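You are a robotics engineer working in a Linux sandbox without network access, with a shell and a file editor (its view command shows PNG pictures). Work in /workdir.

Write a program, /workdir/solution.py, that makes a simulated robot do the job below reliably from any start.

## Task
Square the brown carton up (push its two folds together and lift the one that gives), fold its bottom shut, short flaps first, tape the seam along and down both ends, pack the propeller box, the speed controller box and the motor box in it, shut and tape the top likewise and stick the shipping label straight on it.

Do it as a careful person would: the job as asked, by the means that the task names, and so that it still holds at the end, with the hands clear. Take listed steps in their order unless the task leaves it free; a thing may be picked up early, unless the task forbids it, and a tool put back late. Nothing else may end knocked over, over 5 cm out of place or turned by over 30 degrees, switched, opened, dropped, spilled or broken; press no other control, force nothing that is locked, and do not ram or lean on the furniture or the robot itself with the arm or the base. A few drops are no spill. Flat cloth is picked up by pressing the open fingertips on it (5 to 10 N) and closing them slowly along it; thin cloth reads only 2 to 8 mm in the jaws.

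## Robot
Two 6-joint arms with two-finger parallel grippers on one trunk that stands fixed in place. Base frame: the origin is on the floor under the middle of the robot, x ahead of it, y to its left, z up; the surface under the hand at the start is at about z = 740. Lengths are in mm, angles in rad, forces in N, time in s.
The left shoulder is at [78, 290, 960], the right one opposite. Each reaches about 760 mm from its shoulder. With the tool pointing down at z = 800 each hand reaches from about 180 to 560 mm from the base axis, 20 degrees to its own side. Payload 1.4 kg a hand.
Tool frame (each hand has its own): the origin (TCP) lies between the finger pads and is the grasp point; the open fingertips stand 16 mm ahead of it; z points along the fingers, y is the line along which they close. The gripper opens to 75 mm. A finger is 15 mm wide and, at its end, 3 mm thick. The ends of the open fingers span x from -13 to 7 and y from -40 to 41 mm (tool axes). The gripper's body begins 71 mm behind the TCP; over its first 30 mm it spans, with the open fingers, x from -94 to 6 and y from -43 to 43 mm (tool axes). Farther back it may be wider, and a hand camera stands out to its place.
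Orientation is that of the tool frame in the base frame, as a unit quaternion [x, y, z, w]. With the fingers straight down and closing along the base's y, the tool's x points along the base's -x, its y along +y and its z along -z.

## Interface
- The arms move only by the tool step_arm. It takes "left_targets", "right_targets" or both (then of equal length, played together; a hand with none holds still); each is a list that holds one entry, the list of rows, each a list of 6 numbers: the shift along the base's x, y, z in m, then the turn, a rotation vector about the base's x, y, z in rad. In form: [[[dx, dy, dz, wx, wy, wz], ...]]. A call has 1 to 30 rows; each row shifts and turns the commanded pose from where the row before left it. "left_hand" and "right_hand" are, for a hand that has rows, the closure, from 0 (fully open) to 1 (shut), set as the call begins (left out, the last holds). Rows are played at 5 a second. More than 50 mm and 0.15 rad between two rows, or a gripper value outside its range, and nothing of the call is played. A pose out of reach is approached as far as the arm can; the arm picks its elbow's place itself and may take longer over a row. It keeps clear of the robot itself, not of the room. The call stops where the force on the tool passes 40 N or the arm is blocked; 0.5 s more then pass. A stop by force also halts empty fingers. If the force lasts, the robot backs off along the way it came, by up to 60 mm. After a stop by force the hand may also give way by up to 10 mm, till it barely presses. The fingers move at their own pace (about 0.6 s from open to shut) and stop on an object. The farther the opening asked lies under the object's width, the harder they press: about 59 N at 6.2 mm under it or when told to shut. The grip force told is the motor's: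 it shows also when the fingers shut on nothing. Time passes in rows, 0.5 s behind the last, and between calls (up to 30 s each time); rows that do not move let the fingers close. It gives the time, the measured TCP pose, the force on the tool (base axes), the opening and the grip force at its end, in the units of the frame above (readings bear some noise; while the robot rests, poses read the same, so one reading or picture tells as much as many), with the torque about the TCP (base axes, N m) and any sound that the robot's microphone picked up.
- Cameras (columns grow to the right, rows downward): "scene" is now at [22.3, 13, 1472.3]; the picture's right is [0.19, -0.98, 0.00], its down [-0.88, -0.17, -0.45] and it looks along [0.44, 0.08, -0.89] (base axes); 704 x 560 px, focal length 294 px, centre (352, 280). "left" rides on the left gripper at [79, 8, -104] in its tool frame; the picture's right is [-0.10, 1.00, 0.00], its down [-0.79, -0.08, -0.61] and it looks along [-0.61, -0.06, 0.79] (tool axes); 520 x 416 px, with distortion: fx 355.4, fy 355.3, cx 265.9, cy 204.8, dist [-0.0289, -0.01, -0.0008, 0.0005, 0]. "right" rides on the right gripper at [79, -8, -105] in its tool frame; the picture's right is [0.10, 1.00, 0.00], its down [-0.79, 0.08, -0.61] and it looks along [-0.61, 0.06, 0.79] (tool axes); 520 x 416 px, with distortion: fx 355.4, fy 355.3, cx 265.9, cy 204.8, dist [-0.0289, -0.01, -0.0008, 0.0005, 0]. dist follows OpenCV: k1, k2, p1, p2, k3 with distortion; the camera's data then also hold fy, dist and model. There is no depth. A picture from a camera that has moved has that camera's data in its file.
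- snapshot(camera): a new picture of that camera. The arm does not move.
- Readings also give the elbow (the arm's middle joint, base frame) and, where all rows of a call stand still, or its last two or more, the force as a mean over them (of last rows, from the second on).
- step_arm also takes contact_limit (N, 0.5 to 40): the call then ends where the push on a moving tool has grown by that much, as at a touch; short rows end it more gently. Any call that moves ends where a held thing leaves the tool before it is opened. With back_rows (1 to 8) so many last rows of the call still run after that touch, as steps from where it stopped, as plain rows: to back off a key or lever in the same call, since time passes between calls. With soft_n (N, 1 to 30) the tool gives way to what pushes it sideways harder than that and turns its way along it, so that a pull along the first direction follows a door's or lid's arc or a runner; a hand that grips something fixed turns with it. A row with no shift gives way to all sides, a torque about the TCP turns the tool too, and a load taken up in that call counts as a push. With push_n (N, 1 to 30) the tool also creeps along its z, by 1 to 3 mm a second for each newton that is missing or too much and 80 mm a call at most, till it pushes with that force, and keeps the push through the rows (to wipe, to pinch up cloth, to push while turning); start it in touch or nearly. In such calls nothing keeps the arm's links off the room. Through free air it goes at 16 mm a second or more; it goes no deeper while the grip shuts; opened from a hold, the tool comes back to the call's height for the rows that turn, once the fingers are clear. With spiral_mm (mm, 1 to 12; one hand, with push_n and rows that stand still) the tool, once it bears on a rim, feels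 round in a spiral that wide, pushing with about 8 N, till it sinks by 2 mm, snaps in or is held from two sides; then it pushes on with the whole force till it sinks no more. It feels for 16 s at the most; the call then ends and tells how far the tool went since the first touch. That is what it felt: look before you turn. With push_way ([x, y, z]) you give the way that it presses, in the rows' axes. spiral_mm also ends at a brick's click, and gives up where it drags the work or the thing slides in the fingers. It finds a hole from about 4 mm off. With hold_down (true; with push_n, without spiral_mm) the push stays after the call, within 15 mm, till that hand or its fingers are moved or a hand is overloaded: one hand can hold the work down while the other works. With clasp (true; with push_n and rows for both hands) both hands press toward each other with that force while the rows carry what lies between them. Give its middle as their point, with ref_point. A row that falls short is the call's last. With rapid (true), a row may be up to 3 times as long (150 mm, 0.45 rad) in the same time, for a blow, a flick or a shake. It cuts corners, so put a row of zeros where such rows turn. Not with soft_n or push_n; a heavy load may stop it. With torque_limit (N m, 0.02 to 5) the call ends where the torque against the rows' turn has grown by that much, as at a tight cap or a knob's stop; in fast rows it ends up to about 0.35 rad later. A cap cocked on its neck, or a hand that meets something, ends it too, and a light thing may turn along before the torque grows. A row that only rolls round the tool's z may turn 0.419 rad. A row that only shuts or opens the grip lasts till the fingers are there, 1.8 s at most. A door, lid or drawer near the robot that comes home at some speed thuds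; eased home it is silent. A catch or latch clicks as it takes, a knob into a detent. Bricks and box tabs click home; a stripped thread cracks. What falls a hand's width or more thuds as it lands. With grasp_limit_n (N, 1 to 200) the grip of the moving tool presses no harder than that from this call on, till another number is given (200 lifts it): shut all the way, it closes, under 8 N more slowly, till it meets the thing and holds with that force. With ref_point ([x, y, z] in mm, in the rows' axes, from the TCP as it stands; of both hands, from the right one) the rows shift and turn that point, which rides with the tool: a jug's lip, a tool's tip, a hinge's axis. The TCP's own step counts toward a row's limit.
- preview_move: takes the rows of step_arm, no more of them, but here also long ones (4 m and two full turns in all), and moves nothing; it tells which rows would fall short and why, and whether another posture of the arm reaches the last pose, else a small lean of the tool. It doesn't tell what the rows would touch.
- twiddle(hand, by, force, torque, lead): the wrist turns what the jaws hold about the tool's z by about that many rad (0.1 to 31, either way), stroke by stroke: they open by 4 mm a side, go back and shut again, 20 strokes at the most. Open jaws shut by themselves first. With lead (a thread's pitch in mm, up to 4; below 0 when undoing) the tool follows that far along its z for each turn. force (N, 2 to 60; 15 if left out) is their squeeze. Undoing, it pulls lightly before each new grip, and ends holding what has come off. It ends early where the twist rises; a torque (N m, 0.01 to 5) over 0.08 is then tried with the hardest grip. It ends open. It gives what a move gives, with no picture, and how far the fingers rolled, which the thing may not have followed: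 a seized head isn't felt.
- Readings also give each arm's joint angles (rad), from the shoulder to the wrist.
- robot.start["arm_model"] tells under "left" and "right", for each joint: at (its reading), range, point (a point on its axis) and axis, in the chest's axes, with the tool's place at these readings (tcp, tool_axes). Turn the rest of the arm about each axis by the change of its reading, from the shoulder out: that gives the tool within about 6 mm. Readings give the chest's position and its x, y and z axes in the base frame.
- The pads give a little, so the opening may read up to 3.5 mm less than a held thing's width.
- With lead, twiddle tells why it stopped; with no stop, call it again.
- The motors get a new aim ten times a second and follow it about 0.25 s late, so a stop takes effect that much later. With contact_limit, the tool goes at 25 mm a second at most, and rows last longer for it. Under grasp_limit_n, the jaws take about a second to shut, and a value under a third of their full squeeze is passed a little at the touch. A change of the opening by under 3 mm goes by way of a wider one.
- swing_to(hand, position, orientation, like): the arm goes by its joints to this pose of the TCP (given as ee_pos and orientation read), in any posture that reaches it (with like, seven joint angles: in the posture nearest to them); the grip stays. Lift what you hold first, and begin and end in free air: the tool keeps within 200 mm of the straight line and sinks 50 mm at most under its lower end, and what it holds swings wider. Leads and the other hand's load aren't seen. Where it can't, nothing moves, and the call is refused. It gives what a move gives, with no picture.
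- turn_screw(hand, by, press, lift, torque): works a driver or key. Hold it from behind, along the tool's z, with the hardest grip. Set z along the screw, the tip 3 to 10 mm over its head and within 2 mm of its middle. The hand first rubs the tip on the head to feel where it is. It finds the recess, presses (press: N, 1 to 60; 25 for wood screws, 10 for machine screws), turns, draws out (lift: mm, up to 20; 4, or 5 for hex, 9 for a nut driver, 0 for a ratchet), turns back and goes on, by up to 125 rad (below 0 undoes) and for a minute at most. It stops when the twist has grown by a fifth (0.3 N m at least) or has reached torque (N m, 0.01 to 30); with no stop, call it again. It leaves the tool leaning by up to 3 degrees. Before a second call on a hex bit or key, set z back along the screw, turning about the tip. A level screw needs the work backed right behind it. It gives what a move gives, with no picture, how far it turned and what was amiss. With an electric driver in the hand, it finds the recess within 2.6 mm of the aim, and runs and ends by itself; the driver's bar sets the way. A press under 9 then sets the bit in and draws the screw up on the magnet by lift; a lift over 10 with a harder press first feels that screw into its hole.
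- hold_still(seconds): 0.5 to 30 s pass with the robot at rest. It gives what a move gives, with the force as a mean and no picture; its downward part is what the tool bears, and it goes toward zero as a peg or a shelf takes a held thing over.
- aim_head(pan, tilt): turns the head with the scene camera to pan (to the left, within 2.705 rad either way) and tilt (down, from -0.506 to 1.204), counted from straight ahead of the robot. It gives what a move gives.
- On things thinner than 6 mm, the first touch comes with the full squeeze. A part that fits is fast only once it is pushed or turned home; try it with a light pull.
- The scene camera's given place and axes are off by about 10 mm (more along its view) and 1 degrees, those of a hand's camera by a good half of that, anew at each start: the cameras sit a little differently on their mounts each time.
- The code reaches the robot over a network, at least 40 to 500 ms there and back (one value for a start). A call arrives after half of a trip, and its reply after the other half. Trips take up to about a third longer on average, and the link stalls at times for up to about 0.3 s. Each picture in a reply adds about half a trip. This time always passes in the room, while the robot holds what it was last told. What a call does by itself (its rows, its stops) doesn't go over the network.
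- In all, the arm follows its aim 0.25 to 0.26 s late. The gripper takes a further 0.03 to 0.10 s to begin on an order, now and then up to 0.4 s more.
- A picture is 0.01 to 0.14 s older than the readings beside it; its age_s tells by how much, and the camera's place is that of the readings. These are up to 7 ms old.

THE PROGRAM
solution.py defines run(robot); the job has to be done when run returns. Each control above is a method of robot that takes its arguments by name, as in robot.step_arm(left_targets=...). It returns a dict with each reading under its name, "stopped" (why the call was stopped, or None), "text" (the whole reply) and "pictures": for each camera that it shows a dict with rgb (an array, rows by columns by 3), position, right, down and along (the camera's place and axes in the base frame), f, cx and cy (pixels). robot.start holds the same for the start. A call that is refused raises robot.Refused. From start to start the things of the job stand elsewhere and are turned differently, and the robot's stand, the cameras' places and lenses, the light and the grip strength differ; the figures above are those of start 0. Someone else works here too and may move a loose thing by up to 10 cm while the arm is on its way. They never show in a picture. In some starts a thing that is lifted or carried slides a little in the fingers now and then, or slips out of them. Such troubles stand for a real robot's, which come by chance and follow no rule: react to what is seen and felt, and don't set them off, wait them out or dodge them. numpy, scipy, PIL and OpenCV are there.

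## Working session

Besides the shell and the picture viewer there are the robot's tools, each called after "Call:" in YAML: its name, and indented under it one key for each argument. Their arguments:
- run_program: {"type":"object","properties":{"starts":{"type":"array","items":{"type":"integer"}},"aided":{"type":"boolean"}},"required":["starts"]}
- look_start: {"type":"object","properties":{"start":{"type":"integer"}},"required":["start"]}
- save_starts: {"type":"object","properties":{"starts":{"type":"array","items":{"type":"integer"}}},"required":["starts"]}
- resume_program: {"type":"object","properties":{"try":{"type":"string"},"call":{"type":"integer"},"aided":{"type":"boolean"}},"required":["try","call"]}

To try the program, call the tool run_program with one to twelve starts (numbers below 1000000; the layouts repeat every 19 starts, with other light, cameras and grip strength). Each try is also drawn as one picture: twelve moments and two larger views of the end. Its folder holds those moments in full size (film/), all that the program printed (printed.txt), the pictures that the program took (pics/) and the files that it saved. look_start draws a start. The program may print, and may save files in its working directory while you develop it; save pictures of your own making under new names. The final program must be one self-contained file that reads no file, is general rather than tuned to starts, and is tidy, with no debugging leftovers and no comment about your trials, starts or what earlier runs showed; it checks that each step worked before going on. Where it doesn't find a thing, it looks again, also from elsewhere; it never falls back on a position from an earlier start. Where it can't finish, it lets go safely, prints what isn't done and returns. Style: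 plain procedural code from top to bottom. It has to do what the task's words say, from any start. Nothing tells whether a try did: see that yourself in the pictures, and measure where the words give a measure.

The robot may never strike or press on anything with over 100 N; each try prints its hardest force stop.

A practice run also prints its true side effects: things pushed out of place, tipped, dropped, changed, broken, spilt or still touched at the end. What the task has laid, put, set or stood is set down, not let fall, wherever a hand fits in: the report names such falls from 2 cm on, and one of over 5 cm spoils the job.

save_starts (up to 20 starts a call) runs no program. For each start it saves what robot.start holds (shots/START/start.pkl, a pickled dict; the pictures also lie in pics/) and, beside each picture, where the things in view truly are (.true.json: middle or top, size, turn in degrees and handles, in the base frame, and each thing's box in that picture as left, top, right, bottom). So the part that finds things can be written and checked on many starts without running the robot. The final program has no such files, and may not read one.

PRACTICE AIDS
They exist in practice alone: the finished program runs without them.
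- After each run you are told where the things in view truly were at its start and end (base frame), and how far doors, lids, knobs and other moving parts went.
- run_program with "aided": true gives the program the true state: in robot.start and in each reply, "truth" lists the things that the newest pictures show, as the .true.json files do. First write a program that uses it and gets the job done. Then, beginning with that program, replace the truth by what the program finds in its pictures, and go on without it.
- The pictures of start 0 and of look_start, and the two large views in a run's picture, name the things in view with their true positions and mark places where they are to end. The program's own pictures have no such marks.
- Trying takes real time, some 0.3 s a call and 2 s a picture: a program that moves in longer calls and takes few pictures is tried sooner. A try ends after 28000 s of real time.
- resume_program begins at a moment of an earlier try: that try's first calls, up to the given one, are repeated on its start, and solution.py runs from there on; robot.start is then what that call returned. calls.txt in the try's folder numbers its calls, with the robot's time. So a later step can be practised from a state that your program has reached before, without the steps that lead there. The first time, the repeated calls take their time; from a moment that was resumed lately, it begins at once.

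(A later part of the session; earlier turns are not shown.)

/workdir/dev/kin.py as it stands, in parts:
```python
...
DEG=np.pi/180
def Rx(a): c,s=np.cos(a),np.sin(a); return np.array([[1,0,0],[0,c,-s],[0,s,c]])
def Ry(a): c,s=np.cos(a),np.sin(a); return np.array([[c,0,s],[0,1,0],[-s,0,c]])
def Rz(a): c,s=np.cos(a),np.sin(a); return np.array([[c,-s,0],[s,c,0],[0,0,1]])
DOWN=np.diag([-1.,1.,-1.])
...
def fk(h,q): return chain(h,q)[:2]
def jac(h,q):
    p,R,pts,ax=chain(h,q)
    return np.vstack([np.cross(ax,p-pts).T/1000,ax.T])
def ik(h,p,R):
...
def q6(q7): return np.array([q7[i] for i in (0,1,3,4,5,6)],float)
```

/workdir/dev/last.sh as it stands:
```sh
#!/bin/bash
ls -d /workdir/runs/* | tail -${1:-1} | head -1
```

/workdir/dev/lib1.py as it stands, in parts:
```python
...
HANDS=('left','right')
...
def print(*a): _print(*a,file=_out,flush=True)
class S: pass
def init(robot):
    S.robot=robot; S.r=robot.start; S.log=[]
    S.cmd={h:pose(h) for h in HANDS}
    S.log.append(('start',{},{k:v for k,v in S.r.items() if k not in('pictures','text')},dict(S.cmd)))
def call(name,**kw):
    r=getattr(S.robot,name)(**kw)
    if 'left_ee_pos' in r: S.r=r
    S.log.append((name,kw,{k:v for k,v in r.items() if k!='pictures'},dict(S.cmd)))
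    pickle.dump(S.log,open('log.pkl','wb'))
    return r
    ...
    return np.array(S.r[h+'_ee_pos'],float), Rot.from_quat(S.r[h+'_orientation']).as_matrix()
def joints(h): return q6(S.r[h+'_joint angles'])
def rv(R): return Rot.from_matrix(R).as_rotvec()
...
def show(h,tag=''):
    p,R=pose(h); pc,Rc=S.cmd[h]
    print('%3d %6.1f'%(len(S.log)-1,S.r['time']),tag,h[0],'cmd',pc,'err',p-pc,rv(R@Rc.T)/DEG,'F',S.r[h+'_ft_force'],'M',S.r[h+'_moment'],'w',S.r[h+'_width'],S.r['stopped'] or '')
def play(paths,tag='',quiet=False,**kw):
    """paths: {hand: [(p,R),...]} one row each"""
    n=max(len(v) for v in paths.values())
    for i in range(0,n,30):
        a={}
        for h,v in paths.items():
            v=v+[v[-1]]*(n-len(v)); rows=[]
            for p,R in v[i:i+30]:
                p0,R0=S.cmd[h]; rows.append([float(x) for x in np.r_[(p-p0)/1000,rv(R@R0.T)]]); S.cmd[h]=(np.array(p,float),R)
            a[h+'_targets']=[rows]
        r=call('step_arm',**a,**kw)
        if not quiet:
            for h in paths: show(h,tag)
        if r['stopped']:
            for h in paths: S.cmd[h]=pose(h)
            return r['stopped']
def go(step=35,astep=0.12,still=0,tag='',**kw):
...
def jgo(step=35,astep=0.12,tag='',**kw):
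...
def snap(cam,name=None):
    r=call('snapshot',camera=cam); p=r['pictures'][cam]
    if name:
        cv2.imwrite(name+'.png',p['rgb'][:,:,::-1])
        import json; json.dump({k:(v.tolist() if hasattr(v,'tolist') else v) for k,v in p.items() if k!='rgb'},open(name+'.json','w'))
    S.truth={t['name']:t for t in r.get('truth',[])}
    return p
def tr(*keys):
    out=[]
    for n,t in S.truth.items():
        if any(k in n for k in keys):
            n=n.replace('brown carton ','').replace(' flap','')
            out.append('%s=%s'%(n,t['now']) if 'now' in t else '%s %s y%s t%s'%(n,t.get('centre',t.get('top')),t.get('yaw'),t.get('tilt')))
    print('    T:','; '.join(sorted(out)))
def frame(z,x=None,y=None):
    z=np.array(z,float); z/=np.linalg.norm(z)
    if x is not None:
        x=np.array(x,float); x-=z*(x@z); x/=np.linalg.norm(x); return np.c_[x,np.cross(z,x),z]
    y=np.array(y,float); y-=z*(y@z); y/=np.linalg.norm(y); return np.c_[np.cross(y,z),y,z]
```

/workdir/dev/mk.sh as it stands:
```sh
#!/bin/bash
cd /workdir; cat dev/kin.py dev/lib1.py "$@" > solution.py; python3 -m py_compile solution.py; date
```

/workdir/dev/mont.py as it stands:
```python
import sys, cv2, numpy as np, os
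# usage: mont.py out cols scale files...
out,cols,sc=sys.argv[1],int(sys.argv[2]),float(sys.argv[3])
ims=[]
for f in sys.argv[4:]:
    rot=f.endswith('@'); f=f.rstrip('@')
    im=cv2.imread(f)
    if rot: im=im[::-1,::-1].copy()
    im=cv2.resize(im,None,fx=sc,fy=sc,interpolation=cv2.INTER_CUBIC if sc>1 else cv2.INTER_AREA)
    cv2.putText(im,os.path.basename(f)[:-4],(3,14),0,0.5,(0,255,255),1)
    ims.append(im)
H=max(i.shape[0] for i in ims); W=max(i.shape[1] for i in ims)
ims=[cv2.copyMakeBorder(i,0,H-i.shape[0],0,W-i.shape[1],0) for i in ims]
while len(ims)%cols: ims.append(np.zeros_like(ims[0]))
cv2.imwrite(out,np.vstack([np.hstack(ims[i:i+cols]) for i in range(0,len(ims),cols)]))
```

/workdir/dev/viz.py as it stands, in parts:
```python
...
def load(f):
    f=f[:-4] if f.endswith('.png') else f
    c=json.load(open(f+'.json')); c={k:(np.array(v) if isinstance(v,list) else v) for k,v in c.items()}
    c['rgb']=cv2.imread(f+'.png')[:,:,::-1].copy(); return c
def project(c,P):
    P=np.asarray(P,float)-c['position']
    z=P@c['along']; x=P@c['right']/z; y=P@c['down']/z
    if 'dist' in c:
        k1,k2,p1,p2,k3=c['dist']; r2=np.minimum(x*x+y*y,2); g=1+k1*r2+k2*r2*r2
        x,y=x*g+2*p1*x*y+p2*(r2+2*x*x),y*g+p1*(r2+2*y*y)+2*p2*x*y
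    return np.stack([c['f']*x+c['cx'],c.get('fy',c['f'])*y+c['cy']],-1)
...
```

```bash
cd /workdir; cd $(dev/last.sh); cat out.txt; python3 ../../dev/mont.py /tmp/a.png 4 0.65 a?.png b0.png l?.png r?.png
```

```text
  2    4.6  l cmd [365.   51.8 814.5] err [ 0.8 -1.5  5.3] [ 0.6 -1.3 -0.8] F [-1.2, -0.6, 1.4] M [0.09, 0.03, -0.03] w 0.0 
  2    4.6  r cmd [ 365.  -361.3  811.3] err [-1.  -4.1  5.5] [-2.1  1.3 -1. ] F [-1.0, -0.9, 1.7] M [0.01, 0.1, -0.03] w 0.0 
  3    6.7  l cmd [365.   44.8 749.5] err [ 8.4 -3.3 17.9] [-0.7 -2.2 -0.4] F [-2.6, 0.9, 9.2] M [0.49, -0.76, 0.14] w 0.0 
  3    6.7  r cmd [ 365.  -356.3  746.3] err [ 0.1 -0.1 35.3] [ 1.4  0.5 -0.9] F [-4.0, 0.0, 16.3] M [-0.71, -0.65, -0.04] w 0.0 
    T: back wall=178.0; left wall=2.0
  7   10.7  l cmd [365.   31.8 749.5] err [10.   6.4 17.4] [ 0.  -2.1  1.2] F [-7.7, 6.3, 10.7] M [0.21, -0.82, 0.33] w 0.0 
  7   10.7  r cmd [ 365.  -331.3  746.3] err [  6.7 -16.4  32.7] [ 0.4 -1.1 -2.5] F [-2.6, -9.0, 16.6] M [-1.06, -1.02, -0.71] w 0.0 
    T: back wall=178.0; left wall=2.0; right wall=2.0
  9   13.1  l cmd [365.   28.8 749.5] err [10.4  9.  17. ] [ 0.5 -2.   1.5] F [-6.7, 8.0, 10.3] M [0.24, -0.81, 0.41] w 0.0 
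  9   13.1  r cmd [ 365.  -316.3  753.3] err [ 11.1 -15.4  21.7] [-0.5 -2.2 -1.4] F [0.6, -6.5, 11.5] M [-1.0, -0.79, -0.39] w 0.0 
    T: back wall=178.0; left wall=2.0; right wall=2.0
 13   17.2  r cmd [ 365.  -313.7  780.3] err [ 4.4 -3.4 -6.3] [-0.1 -1.2  0.1] F [4.1, -3.0, -2.0] M [-0.04, -0.14, 0.05] w 0.0 
    T: back wall=178.0; left wall=2.0; right wall=2.0
 15   20.1  r cmd [ 365.  -300.2  815.3] err [ 1.9 -3.9 -6.8] [-0.3 -0.1  0.2] F [4.8, -2.6, -1.5] M [-0.05, -0.1, 0.02] w 0.0 
    T: back wall=178.0; left wall=2.0; right wall=2.0
 17   23.3  l cmd [365.   31.2 748.1] err [10.2  0.1 30.1] [ 0.8 -0.8  1.6] F [-5.8, 4.1, 21.3] M [1.35, -1.84, 1.2] w 0.0 
 17   23.3  r cmd [ 365.  -257.3  858.2] err [-2.1 -3.9 -5.9] [-0.4  1.   0.3] F [4.3, -2.6, -1.0] M [-0.06, 0.05, 0.07] w 0.0 
    T: back wall=178.0; left wall=2.0; right wall=2.0
 19   26.8  l cmd [365.   33.3 746.3] err [11.9 -8.3 49. ] [-4.2 -1.4  0.1] F [-10.2, 8.8, 26.3] M [1.78, -1.89, 1.65] w 0.0 
 19   26.8  r cmd [ 365.  -197.3  874.3] err [-0.1 -4.8 -6.2] [-0.7  0.9  0.3] F [5.8, -2.9, -1.8] M [-0.02, -0.01, 0.04] w 0.0 
    T: back wall=178.0; left wall=2.0; right wall=2.0
 21   31.4  r cmd [ 365.  -289.2  831.4] err [0.8 3.4 4.8] [ 0.6 -0.6 -0.4] F [-5.1, 2.7, 0.4] M [0.03, -0.03, -0.06] w 0.0 
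    T: back wall=178.0; left wall=2.0; right wall=2.0
 23   33.9  l cmd [365.   35.9 743. ] err [10.7 -8.5 69.5] [-8.7 -5.  -4.1] F [-10.0, 9.3, 21.0] M [1.49, -1.59, 1.72] w 1.3 stopped in row 5 (left hand): the force on the tool passed its limit at 44 N (the readings are from after the stop); the commanded pose is now the measured one
 23   33.9  r cmd [ 365.  -137.3  858.2] err [   0.  -140.7  -18.2] [0.4 0.1 0. ] F [-4.3, 2.6, 0.8] M [-0.02, -0.03, 0.02] w 0.0 stopped in row 5 (left hand): the force on the tool passed its limit at 44 N (the readings are from after the stop); the commanded pose is now the measured one
    T: back wall=178.0; left wall=2.0; right wall=2.0
 25   41.5  r cmd [ 365.  -268.7  850.2] err [0.6 2.  1.6] [ 0.5 -0.8 -0.5] F [-5.9, 4.1, 0.4] M [0.04, -0.06, -0.03] w 0.0 
 26   43.2  r cmd [ 365.  -289.2  831.4] err [1.4 2.1 2.1] [ 0.4 -0.7 -0.3] F [-4.8, 3.7, 1.1] M [0.05, -0.03, -0.07] w 0.0 
    T: back wall=178.0; left wall=2.0; right wall=2.0
    T: back wall=178.0; left wall=2.0; right wall=2.0
```

View /tmp/a.png

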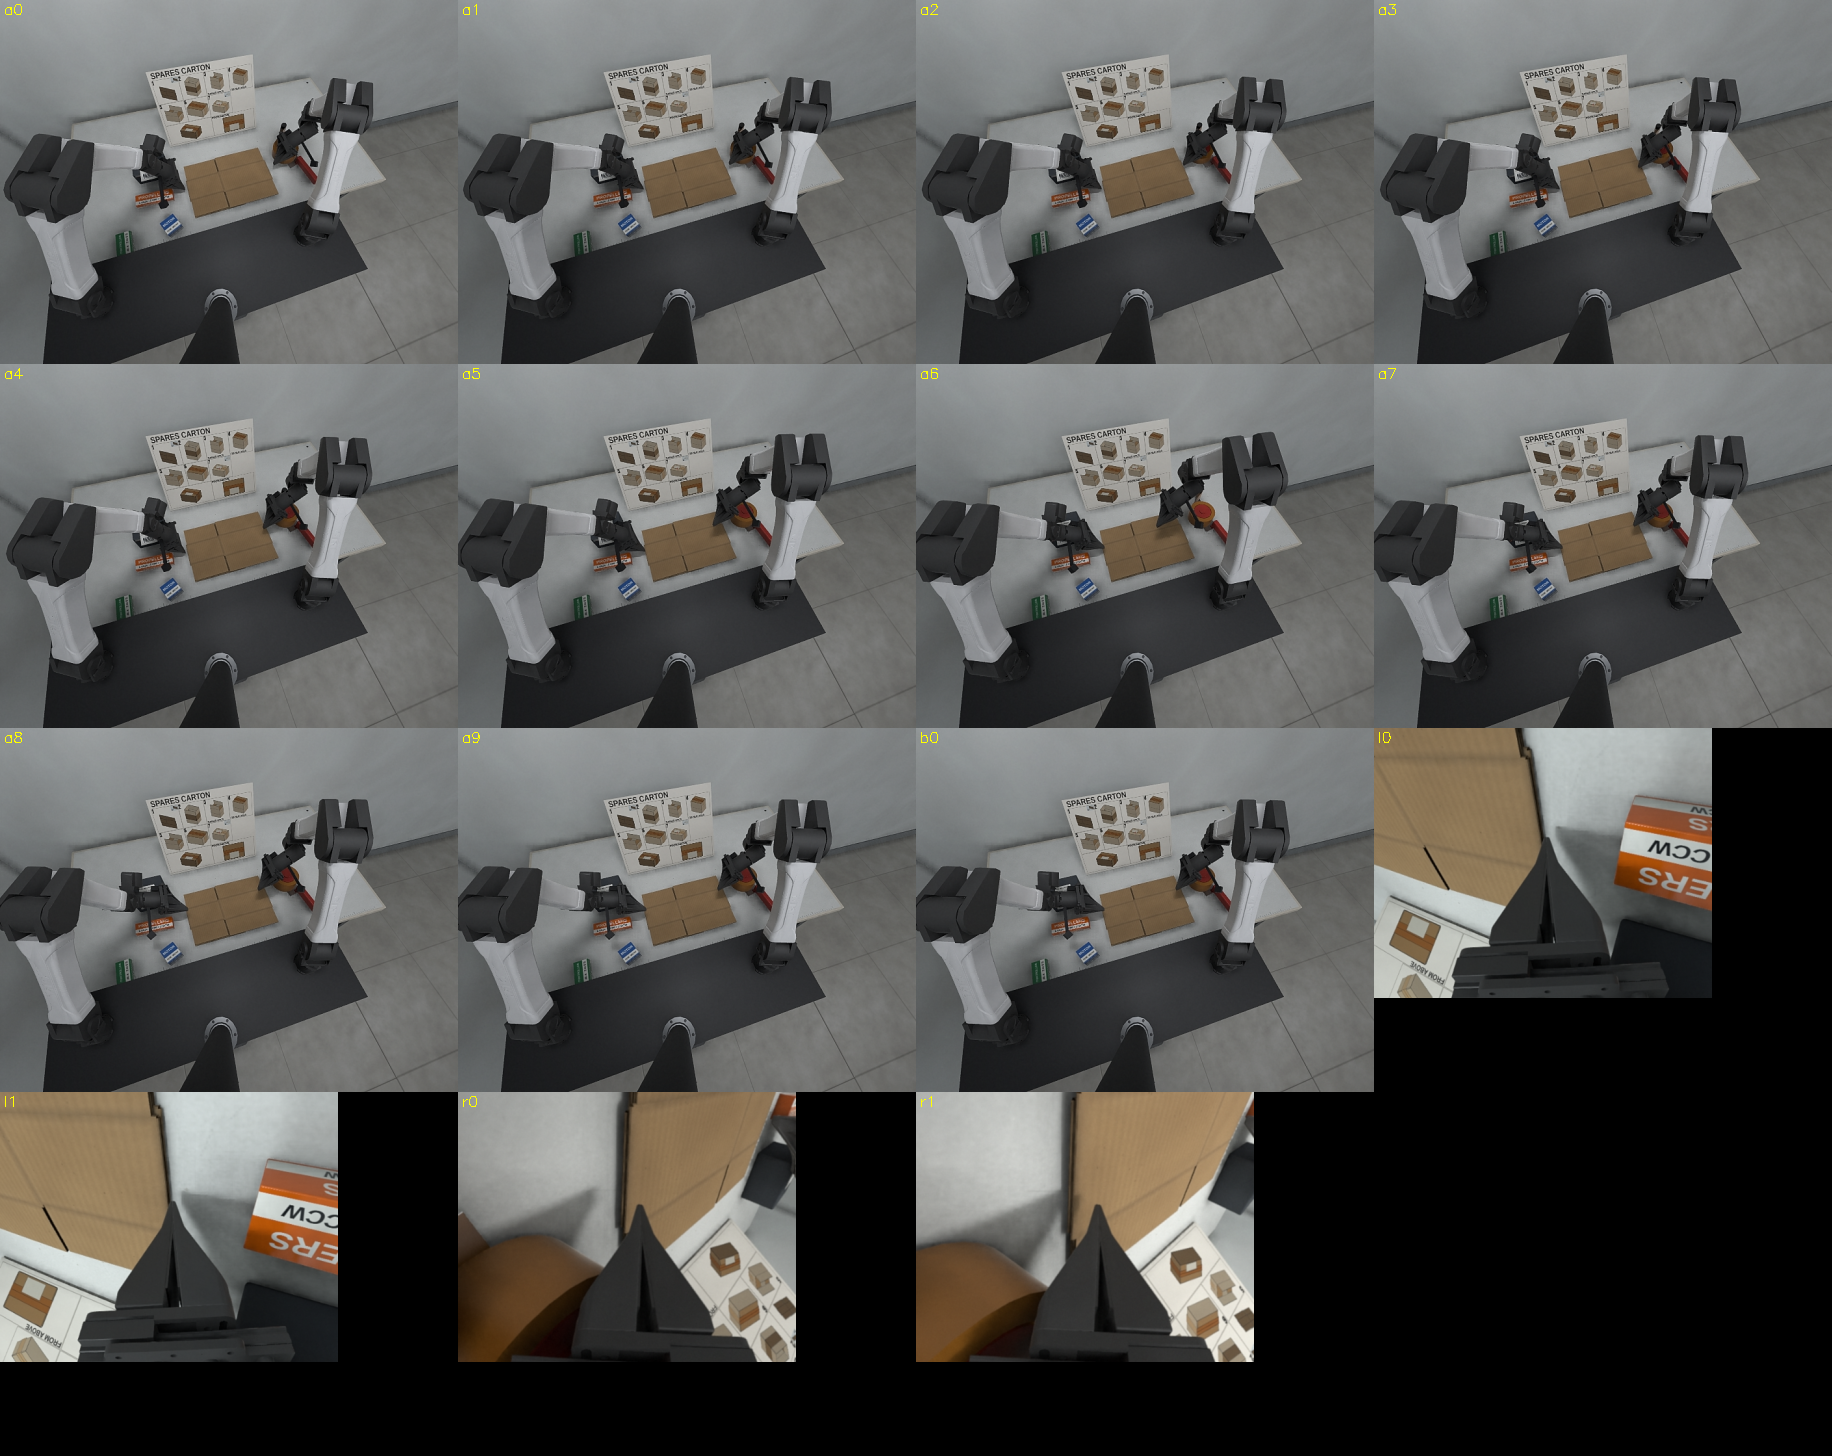

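```bash
cd /workdir; cat > dev/e2.py <<'EOF'
def tip(p,R): return (np.array(p,float)-16*R[:,2],R)
def RL(a): return Rx(-a*DEG)@Ry(-25*DEG)@DOWN   # pointing to -y
def RR(a): return Rx(a*DEG)@Ry(-25*DEG)@DOWN    # pointing to +y
def look(n):
    snap('scene',n); tr('wall'); 
def run(robot):
    init(robot)
    call('aim_head',pan=-0.3,tilt=1.1)
    jgo(left=tip([360,45,800],RL(20)),right=tip([360,-345,800],RR(25)),left_hand=1,right_hand=1)
    go(left=tip([360,38,732],RL(20)),right=tip([360,-340,732],RR(25)),step=12)
    snap('left','l0'); snap('right','r0')
    go(left=tip([360,20,735],RL(20)),right=tip([360,-315,735],RR(25)),step=5)
    look('a1')
    go(left=tip([360,17,735],RL(20)),right=tip([360,-300,742],RR(25)),step=5)
    look('a2');snap('left','l1'); snap('right','r1')
    def arc(a,r=125): return [360,-185-r*np.cos(a*DEG),744+r*np.sin(a*DEG)]
    go(right=tip(arc(12,115),RR(30)),step=5); look('a3')
    go(right=[tip(arc(a,115),RR(40)) for a in (20,30)],step=8); look('a4')
    go(right=[tip(arc(a,115),RR(50)) for a in (40,50,60)],left=tip([360,22,735],RL(25)),step=10); look('a5')
    go(right=[tip(arc(a,115),RR(50)) for a in (70,80,90)],left=tip([360,22,735],RL(35)),step=10); look('a6')
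    go(right=[tip(arc(a,115),RR(50)) for a in (80,70,60,50,40)],step=10); look('a7')
    go(right=[tip(arc(a,115),RR(50)) for a in (50,60,70,80,90,100,110,120)],left=tip([360,22,735],RL(50)),step=10); look('a8')
    go(right=[tip(arc(a,115),RR(50)) for a in (110,100,90,80,70,60,50,40)],step=10); look('a9')
    call('hold_still',seconds=10); look('b0')
EOF
dev/mk.sh dev/e2.py
cat > dev/crop.py <<'EOF'
import sys, cv2, numpy as np, os
sys.path.insert(0,'/workdir/dev')
from viz import *
# crop.py out cols cx cy cz halfwidth_mm outpx files... : scene pictures re-aimed at a point; hand pictures scaled
out,cols=sys.argv[1],int(sys.argv[2]); P=np.array([float(a) for a in sys.argv[3:6]]); hw=float(sys.argv[6]); px=int(sys.argv[7])
ims=[]
for f in sys.argv[8:]:
    c=load(f); py=int(px*0.8)
    if c['rgb'].shape[1]==704:
        a=P-c['position']; D=np.linalg.norm(a); a/=D; r=np.array([0,-1.,0]); r-=a*(r@a); r/=np.linalg.norm(r); d=np.cross(a,r)
        U,V=np.meshgrid((np.arange(px)-px/2)*2*hw/px,(np.arange(py)-py/2)*2*hw/px)
        uv=project(c,P+U[...,None]*r+V[...,None]*d).astype(np.float32)
        im=cv2.remap(c['rgb'][:,:,::-1].copy(),uv[...,0],uv[...,1],cv2.INTER_CUBIC)
    else: im=cv2.resize(c['rgb'][:,:,::-1],(px,py),interpolation=cv2.INTER_AREA)
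    im=(255*(im/255.)**0.8).astype(np.uint8)
    cv2.putText(im,os.path.basename(f)[:-4],(3,14),0,0.5,(0,255,255),1); ims.append(im)
while len(ims)%cols: ims.append(np.zeros_like(ims[0]))
cv2.imwrite(out,np.vstack([np.hstack(ims[i:i+cols]) for i in range(0,len(ims),cols)]))
EOF
```

```text
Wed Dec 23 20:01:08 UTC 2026
```

Call:
run_program:
  starts: [0]
  aided: true

```text
start 0: the program ran to its end; ended at 62 s after 28 calls; force stops 1, the hardest at 40 N; side effects: spares carton is still touched; sc label is still touched; spares carton right is still touched; sc props is still touched; picture: runs/005_start0/film.png
truly, at the start (base frame, mm): brown carton middle [365.0, -80.0, 742.0], turned -90.0 degrees; propeller box middle [365.0, 155.0, 754.0], turned -93.0 degrees; brown carton inside top [323.0, -80.0, 813.0], turned -90.0 degrees; speed controller box middle [222.0, 278.0, 753.0], turned 2.0 degrees; motor box middle [237.0, 108.0, 761.0], turned -65.0 degrees; shipping label middle [468.0, 150.0, 815.0], turned -90.0 degrees; brown carton left bottom flap middle [285.0, -45.0, 748.0], turned to 0.0 degrees (shut 90.0, open 0.0); brown carton left wall middle [365.0, -45.0, 748.0], turned to 2.0 degrees (shut 90.0, open 0.0); brown carton front bottom flap middle [281.0, -80.0, 742.0], turned to 0.0 degrees (shut 90.0, open 0.0); brown carton left top flap middle [445.0, -45.0, 748.0], turned to 0.0 degrees (shut 90.0, open 0.0); brown carton front top flap middle [449.0, -80.0, 742.0], turned to 0.0 degrees (shut 90.0, open 0.0); brown carton back bottom flap middle [281.0, -220.0, 751.0], turned to 0.0 degrees (shut 90.0, open 0.0); brown carton back wall middle [365.0, -220.0, 751.0], turned to 178.0 degrees (shut 90.0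, open 0.0); brown carton back top flap middle [449.0, -220.0, 751.0], turned to 0.0 degrees (shut 90.0, open 0.0); label feeder middle [501.0, 150.0, 777.0], turned -90.0 degrees; carton leaflet middle [699.0, -150.0, 873.0], turned -90.0 degrees
truly, at the end (base frame, mm): brown carton middle [376.0, -60.0, 765.0], turned -89.0 degrees; propeller box middle [363.0, 165.0, 754.0], turned -91.0 degrees; brown carton inside top [338.0, -47.0, 838.0], turned -89.0 degrees; speed controller box middle [222.0, 278.0, 753.0], turned 2.0 degrees; motor box middle [237.0, 108.0, 761.0], turned -65.0 degrees; shipping label middle [468.0, 150.0, 815.0], turned -90.0 degrees; brown carton right wall middle [378.0, -232.0, 798.0], turned to 2.1 degrees (shut 90.0, open 0.0); brown carton left wall middle [376.0, -24.0, 766.0], turned to 2.1 degrees (shut 90.0, open 0.0); brown carton right bottom flap middle [298.0, -232.0, 802.0], turned to -0.0 degrees (shut 90.0, open 0.0); brown carton left bottom flap middle [296.0, -24.0, 770.0], turned to -0.0 degrees (shut 90.0, open 0.0); brown carton back wall middle [378.0, -196.0, 798.0], turned to 177.9 degrees (shut 90.0, open 0.0); brown carton left top flap middle [455.0, -24.0, 761.0], turned to 0.1 degrees (shut 90.0, open 0.0); brown carton back bottom flap middle [294.0, -196.0, 803.0], turned to 0.0 degrees (shut 90.0, open 0.0); brown carton front bottom flap middle [292.0, -60.0, 770.0], turned to 0.5 degrees (shut 90.0, open 0.0); red tape gun middle [389.0, -441.0, 769.0], turned 10.0 degrees; brown carton back top flap middle [461.0, -196.0, 794.0], turned to 0.0 degrees (shut 90.0, open 0.0)
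truly, parts that move: brown carton left bottom flap turns from 90 (shut) to 0 (open) degrees: 0 at the start, 0 to 0 on the way, -0 at the end; brown carton left wall turns from 90 (shut) to 0 (open) degrees: 2 at the start, 2 to 2.1 on the way, 2.1 at the end; brown carton front bottom flap turns from 90 (shut) to 0 (open) degrees: 0 at the start, 0 to 0.5 on the way, 0.5 at the end; brown carton left top flap turns from 90 (shut) to 0 (open) degrees: 0 at the start, 0 to 0.2 on the way, 0.1 at the end; brown carton front top flap turns from 90 (shut) to 0 (open) degrees: 0 at the start, 0 to 0.4 on the way, 0.4 at the end; brown carton back bottom flap turns from 90 (shut) to 0 (open) degrees: 0 at the start, 0 to 0 on the way, 0 at the end; brown carton back wall turns from 90 (shut) to 0 (open) degrees: 178 at the start, 177.9 to 178 on the way, 177.9 at the end; brown carton back top flap turns from 90 (shut) to 0 (open) degrees: 0 at the start, 0 to 0 on the way, 0 at the end
```

```bash
cd /workdir; cd $(dev/last.sh); cut -c1-170 out.txt; python3 ../../dev/crop.py /tmp/a.png 5 365 -130 790 280 320 a?.png b0.png l?.png r?.png
```

```text
  2    4.6  l cmd [353.2  50.  813.6] err [0.4 0.6 5.6] [-0.1  0.2 -0.7] F [0.0, 0.8, 2.0] M [0.01, 0.11, -0.08] w 0.0 
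  2    4.6  r cmd [ 353.2 -351.1  813.1] err [-9.1  2.  -6.3] [ 0.4  3.9 -1.6] F [3.0, -2.3, -2.4] M [-0.01, 0.07, -0.06] w 0.0 
  3    6.7  l cmd [353.2  43.  745.6] err [1.2 0.8 8.4] [-0.1  0.4 -0.6] F [-0.7, 2.7, 8.7] M [0.02, 0.08, -0.11] w 0.0 
  3    6.7  r cmd [ 353.2 -346.1  745.1] err [-0.5 -4.5 10.5] [-0.4  0.3 -0.6] F [-2.2, -3.0, 12.0] M [-0.05, 0.15, 0.02] w 0.0 
  6   10.6  l cmd [353.2  25.  748.6] err [ 0.9 18.   6.1] [ 2.4 -0.3  0.4] F [-0.5, 0.0, 2.9] M [0.01, 0.02, -0.01] w 0.0 stopped in row 6 (right hand): the force on the
  6   10.6  r cmd [ 353.2 -321.1  748.1] err [  4.7 -18.3  11. ] [-1.8 -0.6 -2.1] F [-0.2, 0.3, 1.8] M [0.1, 0.07, -0.03] w 0.0 stopped in row 6 (right hand): the force o
    T: back wall=178.0; left wall=2.0; right wall=2.0
  8   13.6  l cmd [353.2  22.  748.6] err [ 0.5 14.8  5.8] [ 2.3 -0.2  0.3] F [-5.4, 10.1, 11.4] M [-0.02, -0.02, -0.09] w 0.0 
  8   13.6  r cmd [ 353.2 -306.1  755.1] err [  6.  -18.4   2.2] [-3.4 -0.9 -1.1] F [-2.5, -8.9, 7.8] M [0.03, 0.11, 0.11] w 0.0 
    T: back wall=178.0; left wall=2.0; right wall=2.0
 12   17.7  r cmd [ 353.2 -304.7  780.5] err [  0.9 -20.3 -14.9] [-6.4  0.4 -1.7] F [0.5, -2.3, -4.0] M [-0.11, 0.0, -0.08] w 0.0 
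    T: back wall=178.0; left wall=2.0; right wall=2.0
 14   20.3  r cmd [ 353.2 -293.9  812.6] err [  8.9 -28.7 -14.1] [-8.2 -1.7 -1.5] F [0.5, -7.0, -3.6] M [-0.18, -0.03, 0.01] w 0.0 
    T: back wall=178.0; left wall=2.0; right wall=2.0
 16   23.6  l cmd [353.2  28.1 748.1] err [ 0.9 10.4  5.8] [ 2.7 -0.1  0.5] F [-4.0, 6.2, 12.5] M [0.21, -0.04, 0.0] w 0.0 
 16   23.6  r cmd [ 353.2 -253.6  852.9] err [ 39.5 -52.9  -4.2] [-12.   -9.   -4.3] F [4.1, -15.2, 1.9] M [0.0, -0.05, 0.05] w 0.0 
    T: back wall=178.0; left wall=2.0; right wall=2.0
 18   27.0  l cmd [353.2  30.3 746.9] err [ 6.  15.7  5.1] [1.8 0.2 2.8] F [-3.5, 11.3, 14.3] M [-0.02, 0.15, 0.1] w 0.0 
 18   27.0  r cmd [ 353.2 -196.1  868.3] err [ 82.8 -75.8  24.7] [-15.5 -19.1 -11.2] F [7.7, -21.4, 6.9] M [0.0, -0.02, 0.07] w 0.0 
    T: back wall=178.0; left wall=2.0; right wall=2.0
 20   31.9  r cmd [ 353.2 -284.2  827.2] err [ 13.6 -26.6  -8.6] [-8.3 -3.1 -2. ] F [-2.9, -3.5, 1.3] M [-0.16, 0.05, -0.09] w 0.0 
    T: back wall=178.0; left wall=2.0; right wall=2.0
 22   38.8  l cmd [353.2  33.1 744.3] err [ 9.6 12.9  9.9] [-0.5  0.9  3.9] F [1.2, 1.2, 1.5] M [0.31, 0.21, -0.04] w 0.0 stopped in row 24 (right hand): the arm was bloc
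 22   38.8  r cmd [ 353.2 -138.6  852.9] err [ 133.1 -103.9   85.9] [-14.5 -31.9 -22.8] F [-1.7, -2.4, 2.1] M [-0.01, 0.02, 0.11] w 0.0 stopped in row 24 (right hand): th
    T: back wall=178.0; left wall=2.0; right wall=2.0
 24   46.5  r cmd [ 353.2 -235.4  861.4] err [ 57.2 -55.1  -5. ] [-15.1 -11.7  -7.4] F [-0.7, -11.9, 4.3] M [-0.19, -0.07, -0.17] w 0.0 
 25   49.2  r cmd [ 353.2 -284.2  827.2] err [ 14.9 -22.6 -16.7] [-8.  -2.7 -0.9] F [-2.0, -5.6, 1.8] M [-0.14, 0.07, -0.07] w 0.0 
    T: back wall=177.9; left wall=2.1; right wall=2.1
    T: back wall=177.9; left wall=2.1; right wall=2.1
```

View /tmp/a.png

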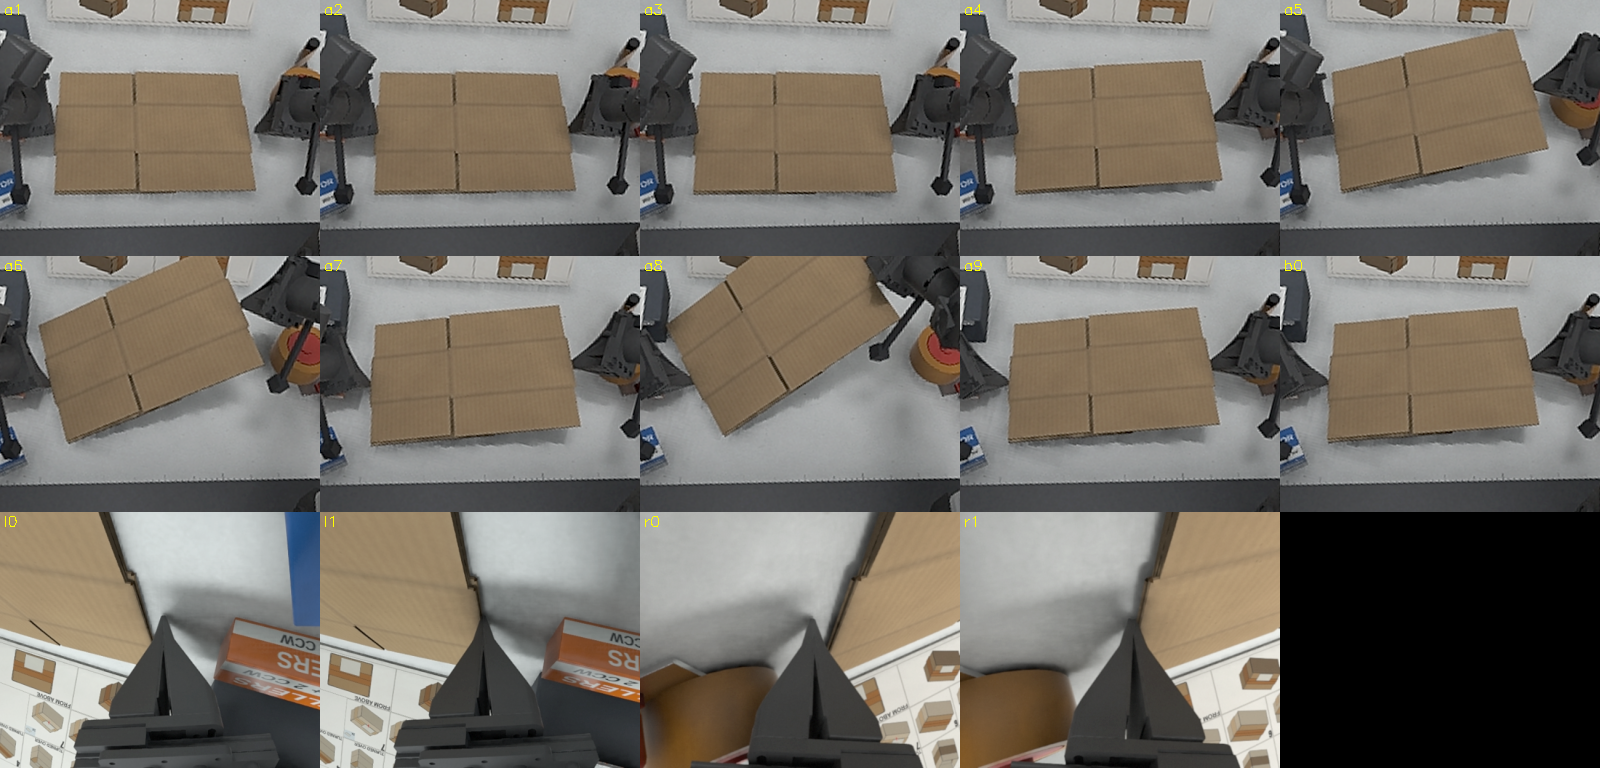

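```bash
cd /workdir; cat > /tmp/t.py <<'EOF'
import sys,pickle; sys.path.insert(0,'dev')
from kin import *
np.set_printoptions(precision=2,suppress=True,linewidth=200)
A=[];B=[]
for run in ('004_start0','005_start0'):
  L=pickle.load(open(f'runs/{run}/log.pkl','rb'))
  for name,kw,r,cmd in L:
    if name!='step_arm' or r['stopped']: continue
    for h in ('left','right'):
        if h+'_targets' not in kw: continue
        q=q6(r[h+'_joint angles']); qc=ik(h,*cmd[h])[0]
        tau=jac(h,q).T@np.r_[r[h+'_ft_force'],r[h+'_moment']]
        A.append(q-qc);B.append(tau)
A=np.array(A);B=np.array(B)
import cv2
im=np.full((600,900,3),255,np.uint8)
for j in range(6):
    x0,y0=150+300*(j%3),150+300*(j//3); sa=140/np.abs(A[:,j]).max(); sb=140/np.abs(B[:,j]).max()
    cv2.line(im,(x0-140,y0),(x0+140,y0),(0,0,0));cv2.line(im,(x0,y0-140),(x0,y0+140),(0,0,0))
    for a,b in zip(A[:,j],B[:,j]): cv2.circle(im,(int(x0+a*sa),int(y0-b*sb)),3,(0,0,255),-1)
    cv2.putText(im,'J%d max %.1f deg %.1f Nm'%(j+1,140/sa/DEG,140/sb),(x0-140,y0-130),0,0.5,(0,0,0))
cv2.imwrite('/tmp/a.png',im)
print((A*B).sum(0)/(A*A).sum(0))
print(L[6][2]['stopped'],L[22][2]['stopped'])
EOF
python3 /tmp/t.py
```

```text
[79.59 70.46 88.72  7.52  9.69  7.67]
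stopped in row 6 (right hand): the force on the tool passed its limit at 40 N (the readings are from after the stop); the commanded pose is now the measured one stopped in row 24 (right hand): the arm was blocked (hand on something outside); the commanded pose is now the measured one
```

View /tmp/a.png

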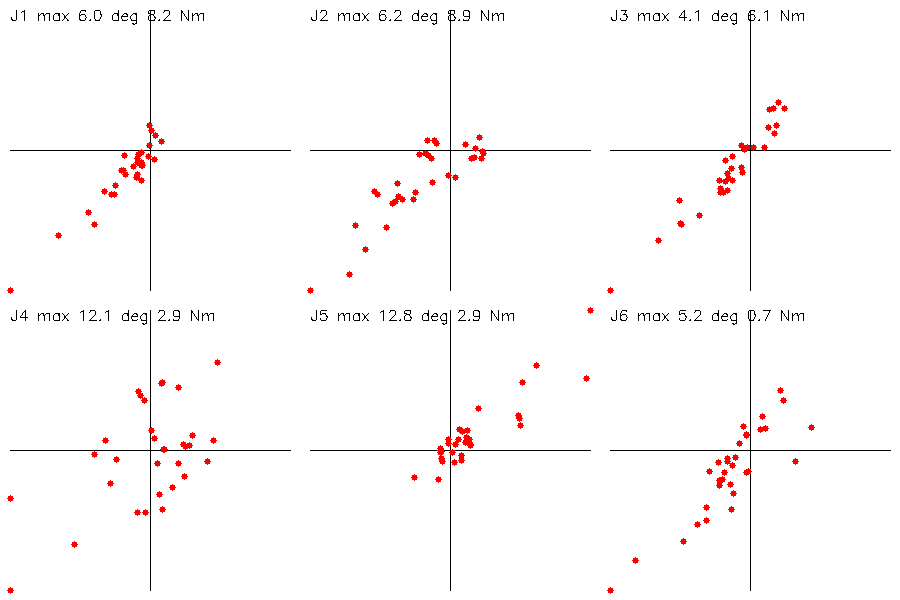

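```bash
cd /workdir; cat > dev/e3.py <<'EOF'
CAM={'left':np.array([79,8,-104.]),'right':np.array([79,-8,-105.])}
def run(robot):
    init(robot)
    rng=np.random.default_rng(1)
    T={t['name']:t for t in robot.start['truth']}
    c=np.array(T['brown carton']['centre']); a=T['brown carton']['yaw']*DEG; c=c+70*np.array([np.cos(a),np.sin(a),0])
    park={'left':([280,420,1000],DOWN),'right':([280,-520,1000],DOWN)}
    call('aim_head',pan=-0.3,tilt=1.1)
    jgo(**park); snap('scene','s0')
    for h in HANDS:
        k=0
        while k<16:
            z=np.array([rng.uniform(-.3,1.0),rng.uniform(-1,1),-1]); R=frame(z,x=[-1,0,0])@Rz(rng.uniform(-1.6,1.6))
            look=R@np.array([-.45,0,.89]); 
            if look[2]>-0.6: continue
            p=c-look*rng.uniform(300,400)-R@CAM[h]
            q,mg=ik(h,p,R)
            if mg<0.15 or p[2]<880 or p[0]>500 or p[0]<230 or (p-150*R[:,2])[2]<960: continue
            jgo(**{h:(p,R)}); snap(h,'%s%02d'%(h[0],k)); k+=1
        jgo(**{h:park[h]})
    # single joints, both arms at once
    for P in ([330,300,950],[480,300,1000]):
        jgo(left=(P,Ry(-.3 if P[0]<400 else -1.0)@DOWN),right=(np.array(P)*[1,-1,1],Ry(-.3 if P[0]<400 else -1.0)@DOWN))
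        q0={h:ik(h,*S.cmd[h])[0] for h in HANDS}; cur=np.zeros(6)
        for amp,n in ((6,3),(0,3),(-2,1),(-4,1),(-3,1),(-2,1),(-1,1),(0,1),(1,1),(2,1),(-6,12),(6,20)):
            d=np.array([1,-1,1,-1,1,1])*amp*DEG
            play({h:[fk(h,q0[h]+cur+(d-cur)*(i+1)/n) for i in range(n)] for h in HANDS},tag='j%d'%amp); cur=d
        call('hold_still',seconds=2)
EOF
dev/mk.sh dev/e3.py
```

```text
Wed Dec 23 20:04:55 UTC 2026
```

Call:
run_program:
  starts: [0,1,5]
  aided: true

```text
start 0: the program ran to its end; ended at 176 s after 97 calls; force stops 0; side effects: none; picture: runs/006_start0/film.png
truly, at the start (base frame, mm): brown carton middle [365.0, -80.0, 742.0], turned -90.0 degrees; propeller box middle [365.0, 155.0, 754.0], turned -93.0 degrees; brown carton inside top [323.0, -80.0, 813.0], turned -90.0 degrees; speed controller box middle [222.0, 278.0, 753.0], turned 2.0 degrees; motor box middle [237.0, 108.0, 761.0], turned -65.0 degrees; shipping label middle [468.0, 150.0, 815.0], turned -90.0 degrees; brown carton left bottom flap middle [285.0, -45.0, 748.0], turned to 0.0 degrees (shut 90.0, open 0.0); brown carton left wall middle [365.0, -45.0, 748.0], turned to 2.0 degrees (shut 90.0, open 0.0); brown carton front bottom flap middle [281.0, -80.0, 742.0], turned to 0.0 degrees (shut 90.0, open 0.0); brown carton left top flap middle [445.0, -45.0, 748.0], turned to 0.0 degrees (shut 90.0, open 0.0); brown carton front top flap middle [449.0, -80.0, 742.0], turned to 0.0 degrees (shut 90.0, open 0.0); brown carton back bottom flap middle [281.0, -220.0, 751.0], turned to 0.0 degrees (shut 90.0, open 0.0); brown carton back wall middle [365.0, -220.0, 751.0], turned to 178.0 degrees (shut 90.0, open 0.0); brown carton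 back top flap middle [449.0, -220.0, 751.0], turned to 0.0 degrees (shut 90.0, open 0.0); label feeder middle [501.0, 150.0, 777.0], turned -90.0 degrees; carton leaflet middle [699.0, -150.0, 873.0], turned -90.0 degrees
truly, at the end (base frame, mm): propeller box middle [365.0, 155.0, 754.0], turned -93.0 degrees; brown carton inside top [323.0, -80.0, 813.0], turned -90.0 degrees; speed controller box middle [222.0, 278.0, 753.0], turned 2.0 degrees; motor box middle [237.0, 108.0, 761.0], turned -65.0 degrees; shipping label middle [468.0, 150.0, 815.0], turned -90.0 degrees; brown carton back top flap middle [449.0, -220.0, 751.0], turned to 0.0 degrees (shut 90.0, open 0.0); label feeder middle [501.0, 150.0, 777.0], turned -90.0 degrees; brown carton back wall middle [365.0, -220.0, 751.0], turned to 178.0 degrees (shut 90.0, open 0.0); red tape gun middle [389.0, -441.0, 769.0], turned 10.0 degrees; carton leaflet middle [699.0, -150.0, 873.0], turned -90.0 degrees; brown carton back bottom flap middle [281.0, -220.0, 751.0], turned to 0.0 degrees (shut 90.0, open 0.0); brown carton front top flap middle [449.0, -80.0, 742.0], turned to 0.0 degrees (shut 90.0, open 0.0); brown carton left top flap middle [445.0, -45.0, 748.0], turned to 0.0 degrees (shut 90.0, open 0.0); brown carton left wall middle [365.0, -45.0, 748.0], turned to 2.0 degrees (shut 90.0, open 0.0); brown carton front bottom flap middle [281.0, -80.0, 742.0], turned to 0.0 degrees (shut 90.0, open 0.0); brown carton left bottom flap middle [285.0, -45.0, 748.0], turned to 0.0 degrees (shut 90.0, open 0.0)
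truly, parts that move: brown carton left bottom flap turns from 90 (shut) to 0 (open) degrees: 0 at the start, 0 to 0 on the way, 0 at the end; brown carton left wall turns from 90 (shut) to 0 (open) degrees: 2 at the start, 2 to 2 on the way, 2 at the end; brown carton front bottom flap turns from 90 (shut) to 0 (open) degrees: 0 at the start, 0 to 0 on the way, 0 at the end; brown carton left top flap turns from 90 (shut) to 0 (open) degrees: 0 at the start, 0 to 0 on the way, 0 at the end; brown carton front top flap turns from 90 (shut) to 0 (open) degrees: 0 at the start, 0 to 0 on the way, 0 at the end; brown carton back bottom flap turns from 90 (shut) to 0 (open) degrees: 0 at the start, 0 to 0 on the way, 0 at the end; brown carton back wall turns from 90 (shut) to 0 (open) degrees: 178 at the start, 178 to 178 on the way, 178 at the end; brown carton back top flap turns from 90 (shut) to 0 (open) degrees: 0 at the start, 0 to 0 on the way, 0 at the end

start 1: the program ran to its end; ended at 176 s after 97 calls; force stops 0; side effects: none; picture: runs/006_start1/film.png
truly, at the start (base frame, mm): brown carton middle [496.0, -140.0, 742.0], turned -93.0 degrees; propeller box middle [469.0, 75.0, 754.0], turned -103.0 degrees; brown carton inside top [454.0, -138.0, 813.0], turned -93.0 degrees; speed controller box middle [396.0, 284.0, 753.0], turned 81.0 degrees; motor box middle [327.0, 28.0, 761.0], turned -6.0 degrees; shipping label middle [550.0, 207.0, 815.0], turned -93.0 degrees; brown carton back bottom flap middle [404.0, -275.0, 751.0], turned to 0.0 degrees (shut 90.0, open 0.0); brown carton front bottom flap middle [412.0, -136.0, 742.0], turned to 0.0 degrees (shut 90.0, open 0.0); brown carton left bottom flap middle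 [418.0, -101.0, 748.0], turned to 0.0 degrees (shut 90.0, open 0.0); brown carton back wall middle [488.0, -280.0, 751.0], turned to 178.0 degrees (shut 90.0, open 0.0); brown carton left wall middle [498.0, -105.0, 748.0], turned to 2.0 degrees (shut 90.0, open 0.0); brown carton back top flap middle [572.0, -285.0, 751.0], turned to 0.0 degrees (shut 90.0, open 0.0); brown carton front top flap middle [580.0, -145.0, 742.0], turned to 0.0 degrees (shut 90.0, open 0.0); brown carton left top flap middle [578.0, -110.0, 748.0], turned to 0.0 degrees (shut 90.0, open 0.0); label feeder middle [583.0, 205.0, 777.0], turned -93.0 degrees; red tape gun middle [538.0, -473.0, 769.0], turned -13.0 degrees
truly, at the end (base frame, mm): propeller box middle [469.0, 75.0, 754.0], turned -103.0 degrees; brown carton inside top [454.0, -138.0, 813.0], turned -93.0 degrees; speed controller box middle [396.0, 284.0, 753.0], turned 81.0 degrees; motor box middle [327.0, 28.0, 761.0], turned -6.0 degrees; shipping label middle [550.0, 207.0, 815.0], turned -93.0 degrees; label feeder middle [583.0, 205.0, 777.0], turned -93.0 degrees; brown carton back wall middle [488.0, -280.0, 751.0], turned to 178.0 degrees (shut 90.0, open 0.0); brown carton back bottom flap middle [404.0, -275.0, 751.0], turned to 0.0 degrees (shut 90.0, open 0.0); brown carton back top flap middle [572.0, -285.0, 751.0], turned to 0.0 degrees (shut 90.0, open 0.0); brown carton front bottom flap middle [412.0, -136.0, 742.0], turned to 0.0 degrees (shut 90.0, open 0.0); brown carton left wall middle [498.0, -105.0, 748.0], turned to 2.0 degrees (shut 90.0, open 0.0); brown carton left bottom flap middle [418.0, -101.0, 748.0], turned to 0.0 degrees (shut 90.0, open 0.0); brown carton front top flap middle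 [580.0, -145.0, 742.0], turned to 0.0 degrees (shut 90.0, open 0.0); brown carton left top flap middle [578.0, -110.0, 748.0], turned to 0.0 degrees (shut 90.0, open 0.0); red tape gun middle [538.0, -473.0, 769.0], turned -13.0 degrees
truly, parts that move: brown carton back bottom flap turns from 90 (shut) to 0 (open) degrees: 0 at the start, 0 to 0 on the way, 0 at the end; brown carton front bottom flap turns from 90 (shut) to 0 (open) degrees: 0 at the start, 0 to 0 on the way, 0 at the end; brown carton left bottom flap turns from 90 (shut) to 0 (open) degrees: 0 at the start, 0 to 0 on the way, 0 at the end; brown carton back wall turns from 90 (shut) to 0 (open) degrees: 178 at the start, 178 to 178 on the way, 178 at the end; brown carton left wall turns from 90 (shut) to 0 (open) degrees: 2 at the start, 2 to 2 on the way, 2 at the end; brown carton back top flap turns from 90 (shut) to 0 (open) degrees: 0 at the start, 0 to 0 on the way, 0 at the end; brown carton front top flap turns from 90 (shut) to 0 (open) degrees: 0 at the start, 0 to 0 on the way, 0 at the end; brown carton left top flap turns from 90 (shut) to 0 (open) degrees: 0 at the start, 0 to 0 on the way, 0 at the end

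start 5: the program ran to its end; ended at 178 s after 97 calls; force stops 0; side effects: none; picture: runs/006_start5/film.png
truly, at the start (base frame, mm): brown carton middle [479.0, -141.0, 742.0], turned -120.0 degrees; propeller box middle [445.0, 117.0, 754.0], turned -127.0 degrees; brown carton inside top [442.0, -120.0, 813.0], turned -120.0 degrees; speed controller box middle [306.0, 222.0, 753.0], turned 121.0 degrees; motor box middle [292.0, 31.0, 761.0], turned -178.0 degrees; shipping label middle [554.0, 93.0, 815.0], turned -84.0 degrees; brown carton back bottom flap middle [337.0, -221.0, 751.0], turned to 0.0 degrees (shut 90.0, open 0.0); brown carton front bottom flap middle [406.0, -99.0, 742.0], turned to 0.0 degrees (shut 90.0, open 0.0); brown carton back wall middle [409.0, -262.0, 751.0], turned to 178.0 degrees (shut 90.0, open 0.0); brown carton left bottom flap middle [427.0, -71.0, 748.0], turned to 0.0 degrees (shut 90.0, open 0.0); brown carton left wall middle [496.0, -110.0, 748.0], turned to 2.0 degrees (shut 90.0, open 0.0); brown carton back top flap middle [482.0, -304.0, 751.0], turned to 0.0 degrees (shut 90.0, open 0.0); brown carton front top flap middle [552.0, -183.0, 742.0], turned to 0.0 degrees (shut 90.0, open 0.0); brown carton left top flap middle [566.0, -150.0, 748.0], turned to 0.0 degrees (shut 90.0, open 0.0); label feeder middle [586.0, 96.0, 777.0], turned -84.0 degrees; red tape gun middle [413.0, -485.0, 769.0], turned 13.0 degrees
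truly, at the end (base frame, mm): brown carton middle [479.0, -141.0, 742.0], turned -120.0 degrees; propeller box middle [445.0, 117.0, 754.0], turned -127.0 degrees; brown carton inside top [442.0, -120.0, 813.0], turned -120.0 degrees; speed controller box middle [306.0, 222.0, 753.0], turned 121.0 degrees; motor box middle [292.0, 31.0, 761.0], turned -178.0 degrees; shipping label middle [554.0, 93.0, 815.0], turned -84.0 degrees; brown carton back top flap middle [482.0, -304.0, 751.0], turned to 0.0 degrees (shut 90.0, open 0.0); brown carton back wall middle [409.0, -262.0, 751.0], turned to 178.0 degrees (shut 90.0, open 0.0); brown carton back bottom flap middle [337.0, -221.0, 751.0], turned to 0.0 degrees (shut 90.0, open 0.0); brown carton front top flap middle [552.0, -183.0, 742.0], turned to 0.0 degrees (shut 90.0, open 0.0); brown carton left top flap middle [566.0, -150.0, 748.0], turned to 0.0 degrees (shut 90.0, open 0.0); brown carton left wall middle [496.0, -110.0, 748.0], turned to 2.0 degrees (shut 90.0, open 0.0); red tape gun middle [413.0, -485.0, 769.0], turned 13.0 degrees; label feeder middle [586.0, 96.0, 777.0], turned -84.0 degrees; brown carton front bottom flap middle [406.0, -99.0, 742.0], turned to 0.0 degrees (shut 90.0, open 0.0); brown carton left bottom flap middle [427.0, -71.0, 748.0], turned to 0.0 degrees (shut 90.0, open 0.0)
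truly, parts that move: brown carton back bottom flap turns from 90 (shut) to 0 (open) degrees: 0 at the start, 0 to 0 on the way, 0 at the end; brown carton front bottom flap turns from 90 (shut) to 0 (open) degrees: 0 at the start, 0 to 0 on the way, 0 at the end; brown carton back wall turns from 90 (shut) to 0 (open) degrees: 178 at the start, 178 to 178 on the way, 178 at the end; brown carton left bottom flap turns from 90 (shut) to 0 (open) degrees: 0 at the start, 0 to 0 on the way, 0 at the end; brown carton left wall turns from 90 (shut) to 0 (open) degrees: 2 at the start, 2 to 2 on the way, 2 at the end; brown carton back top flap turns from 90 (shut) to 0 (open) degrees: 0 at the start, 0 to 0 on the way, 0 at the end; brown carton front top flap turns from 90 (shut) to 0 (open) degrees: 0 at the start, 0 to 0 on the way, 0 at the end; brown carton left top flap turns from 90 (shut) to 0 (open) degrees: 0 at the start, 0 to 0 on the way, 0 at the end
```

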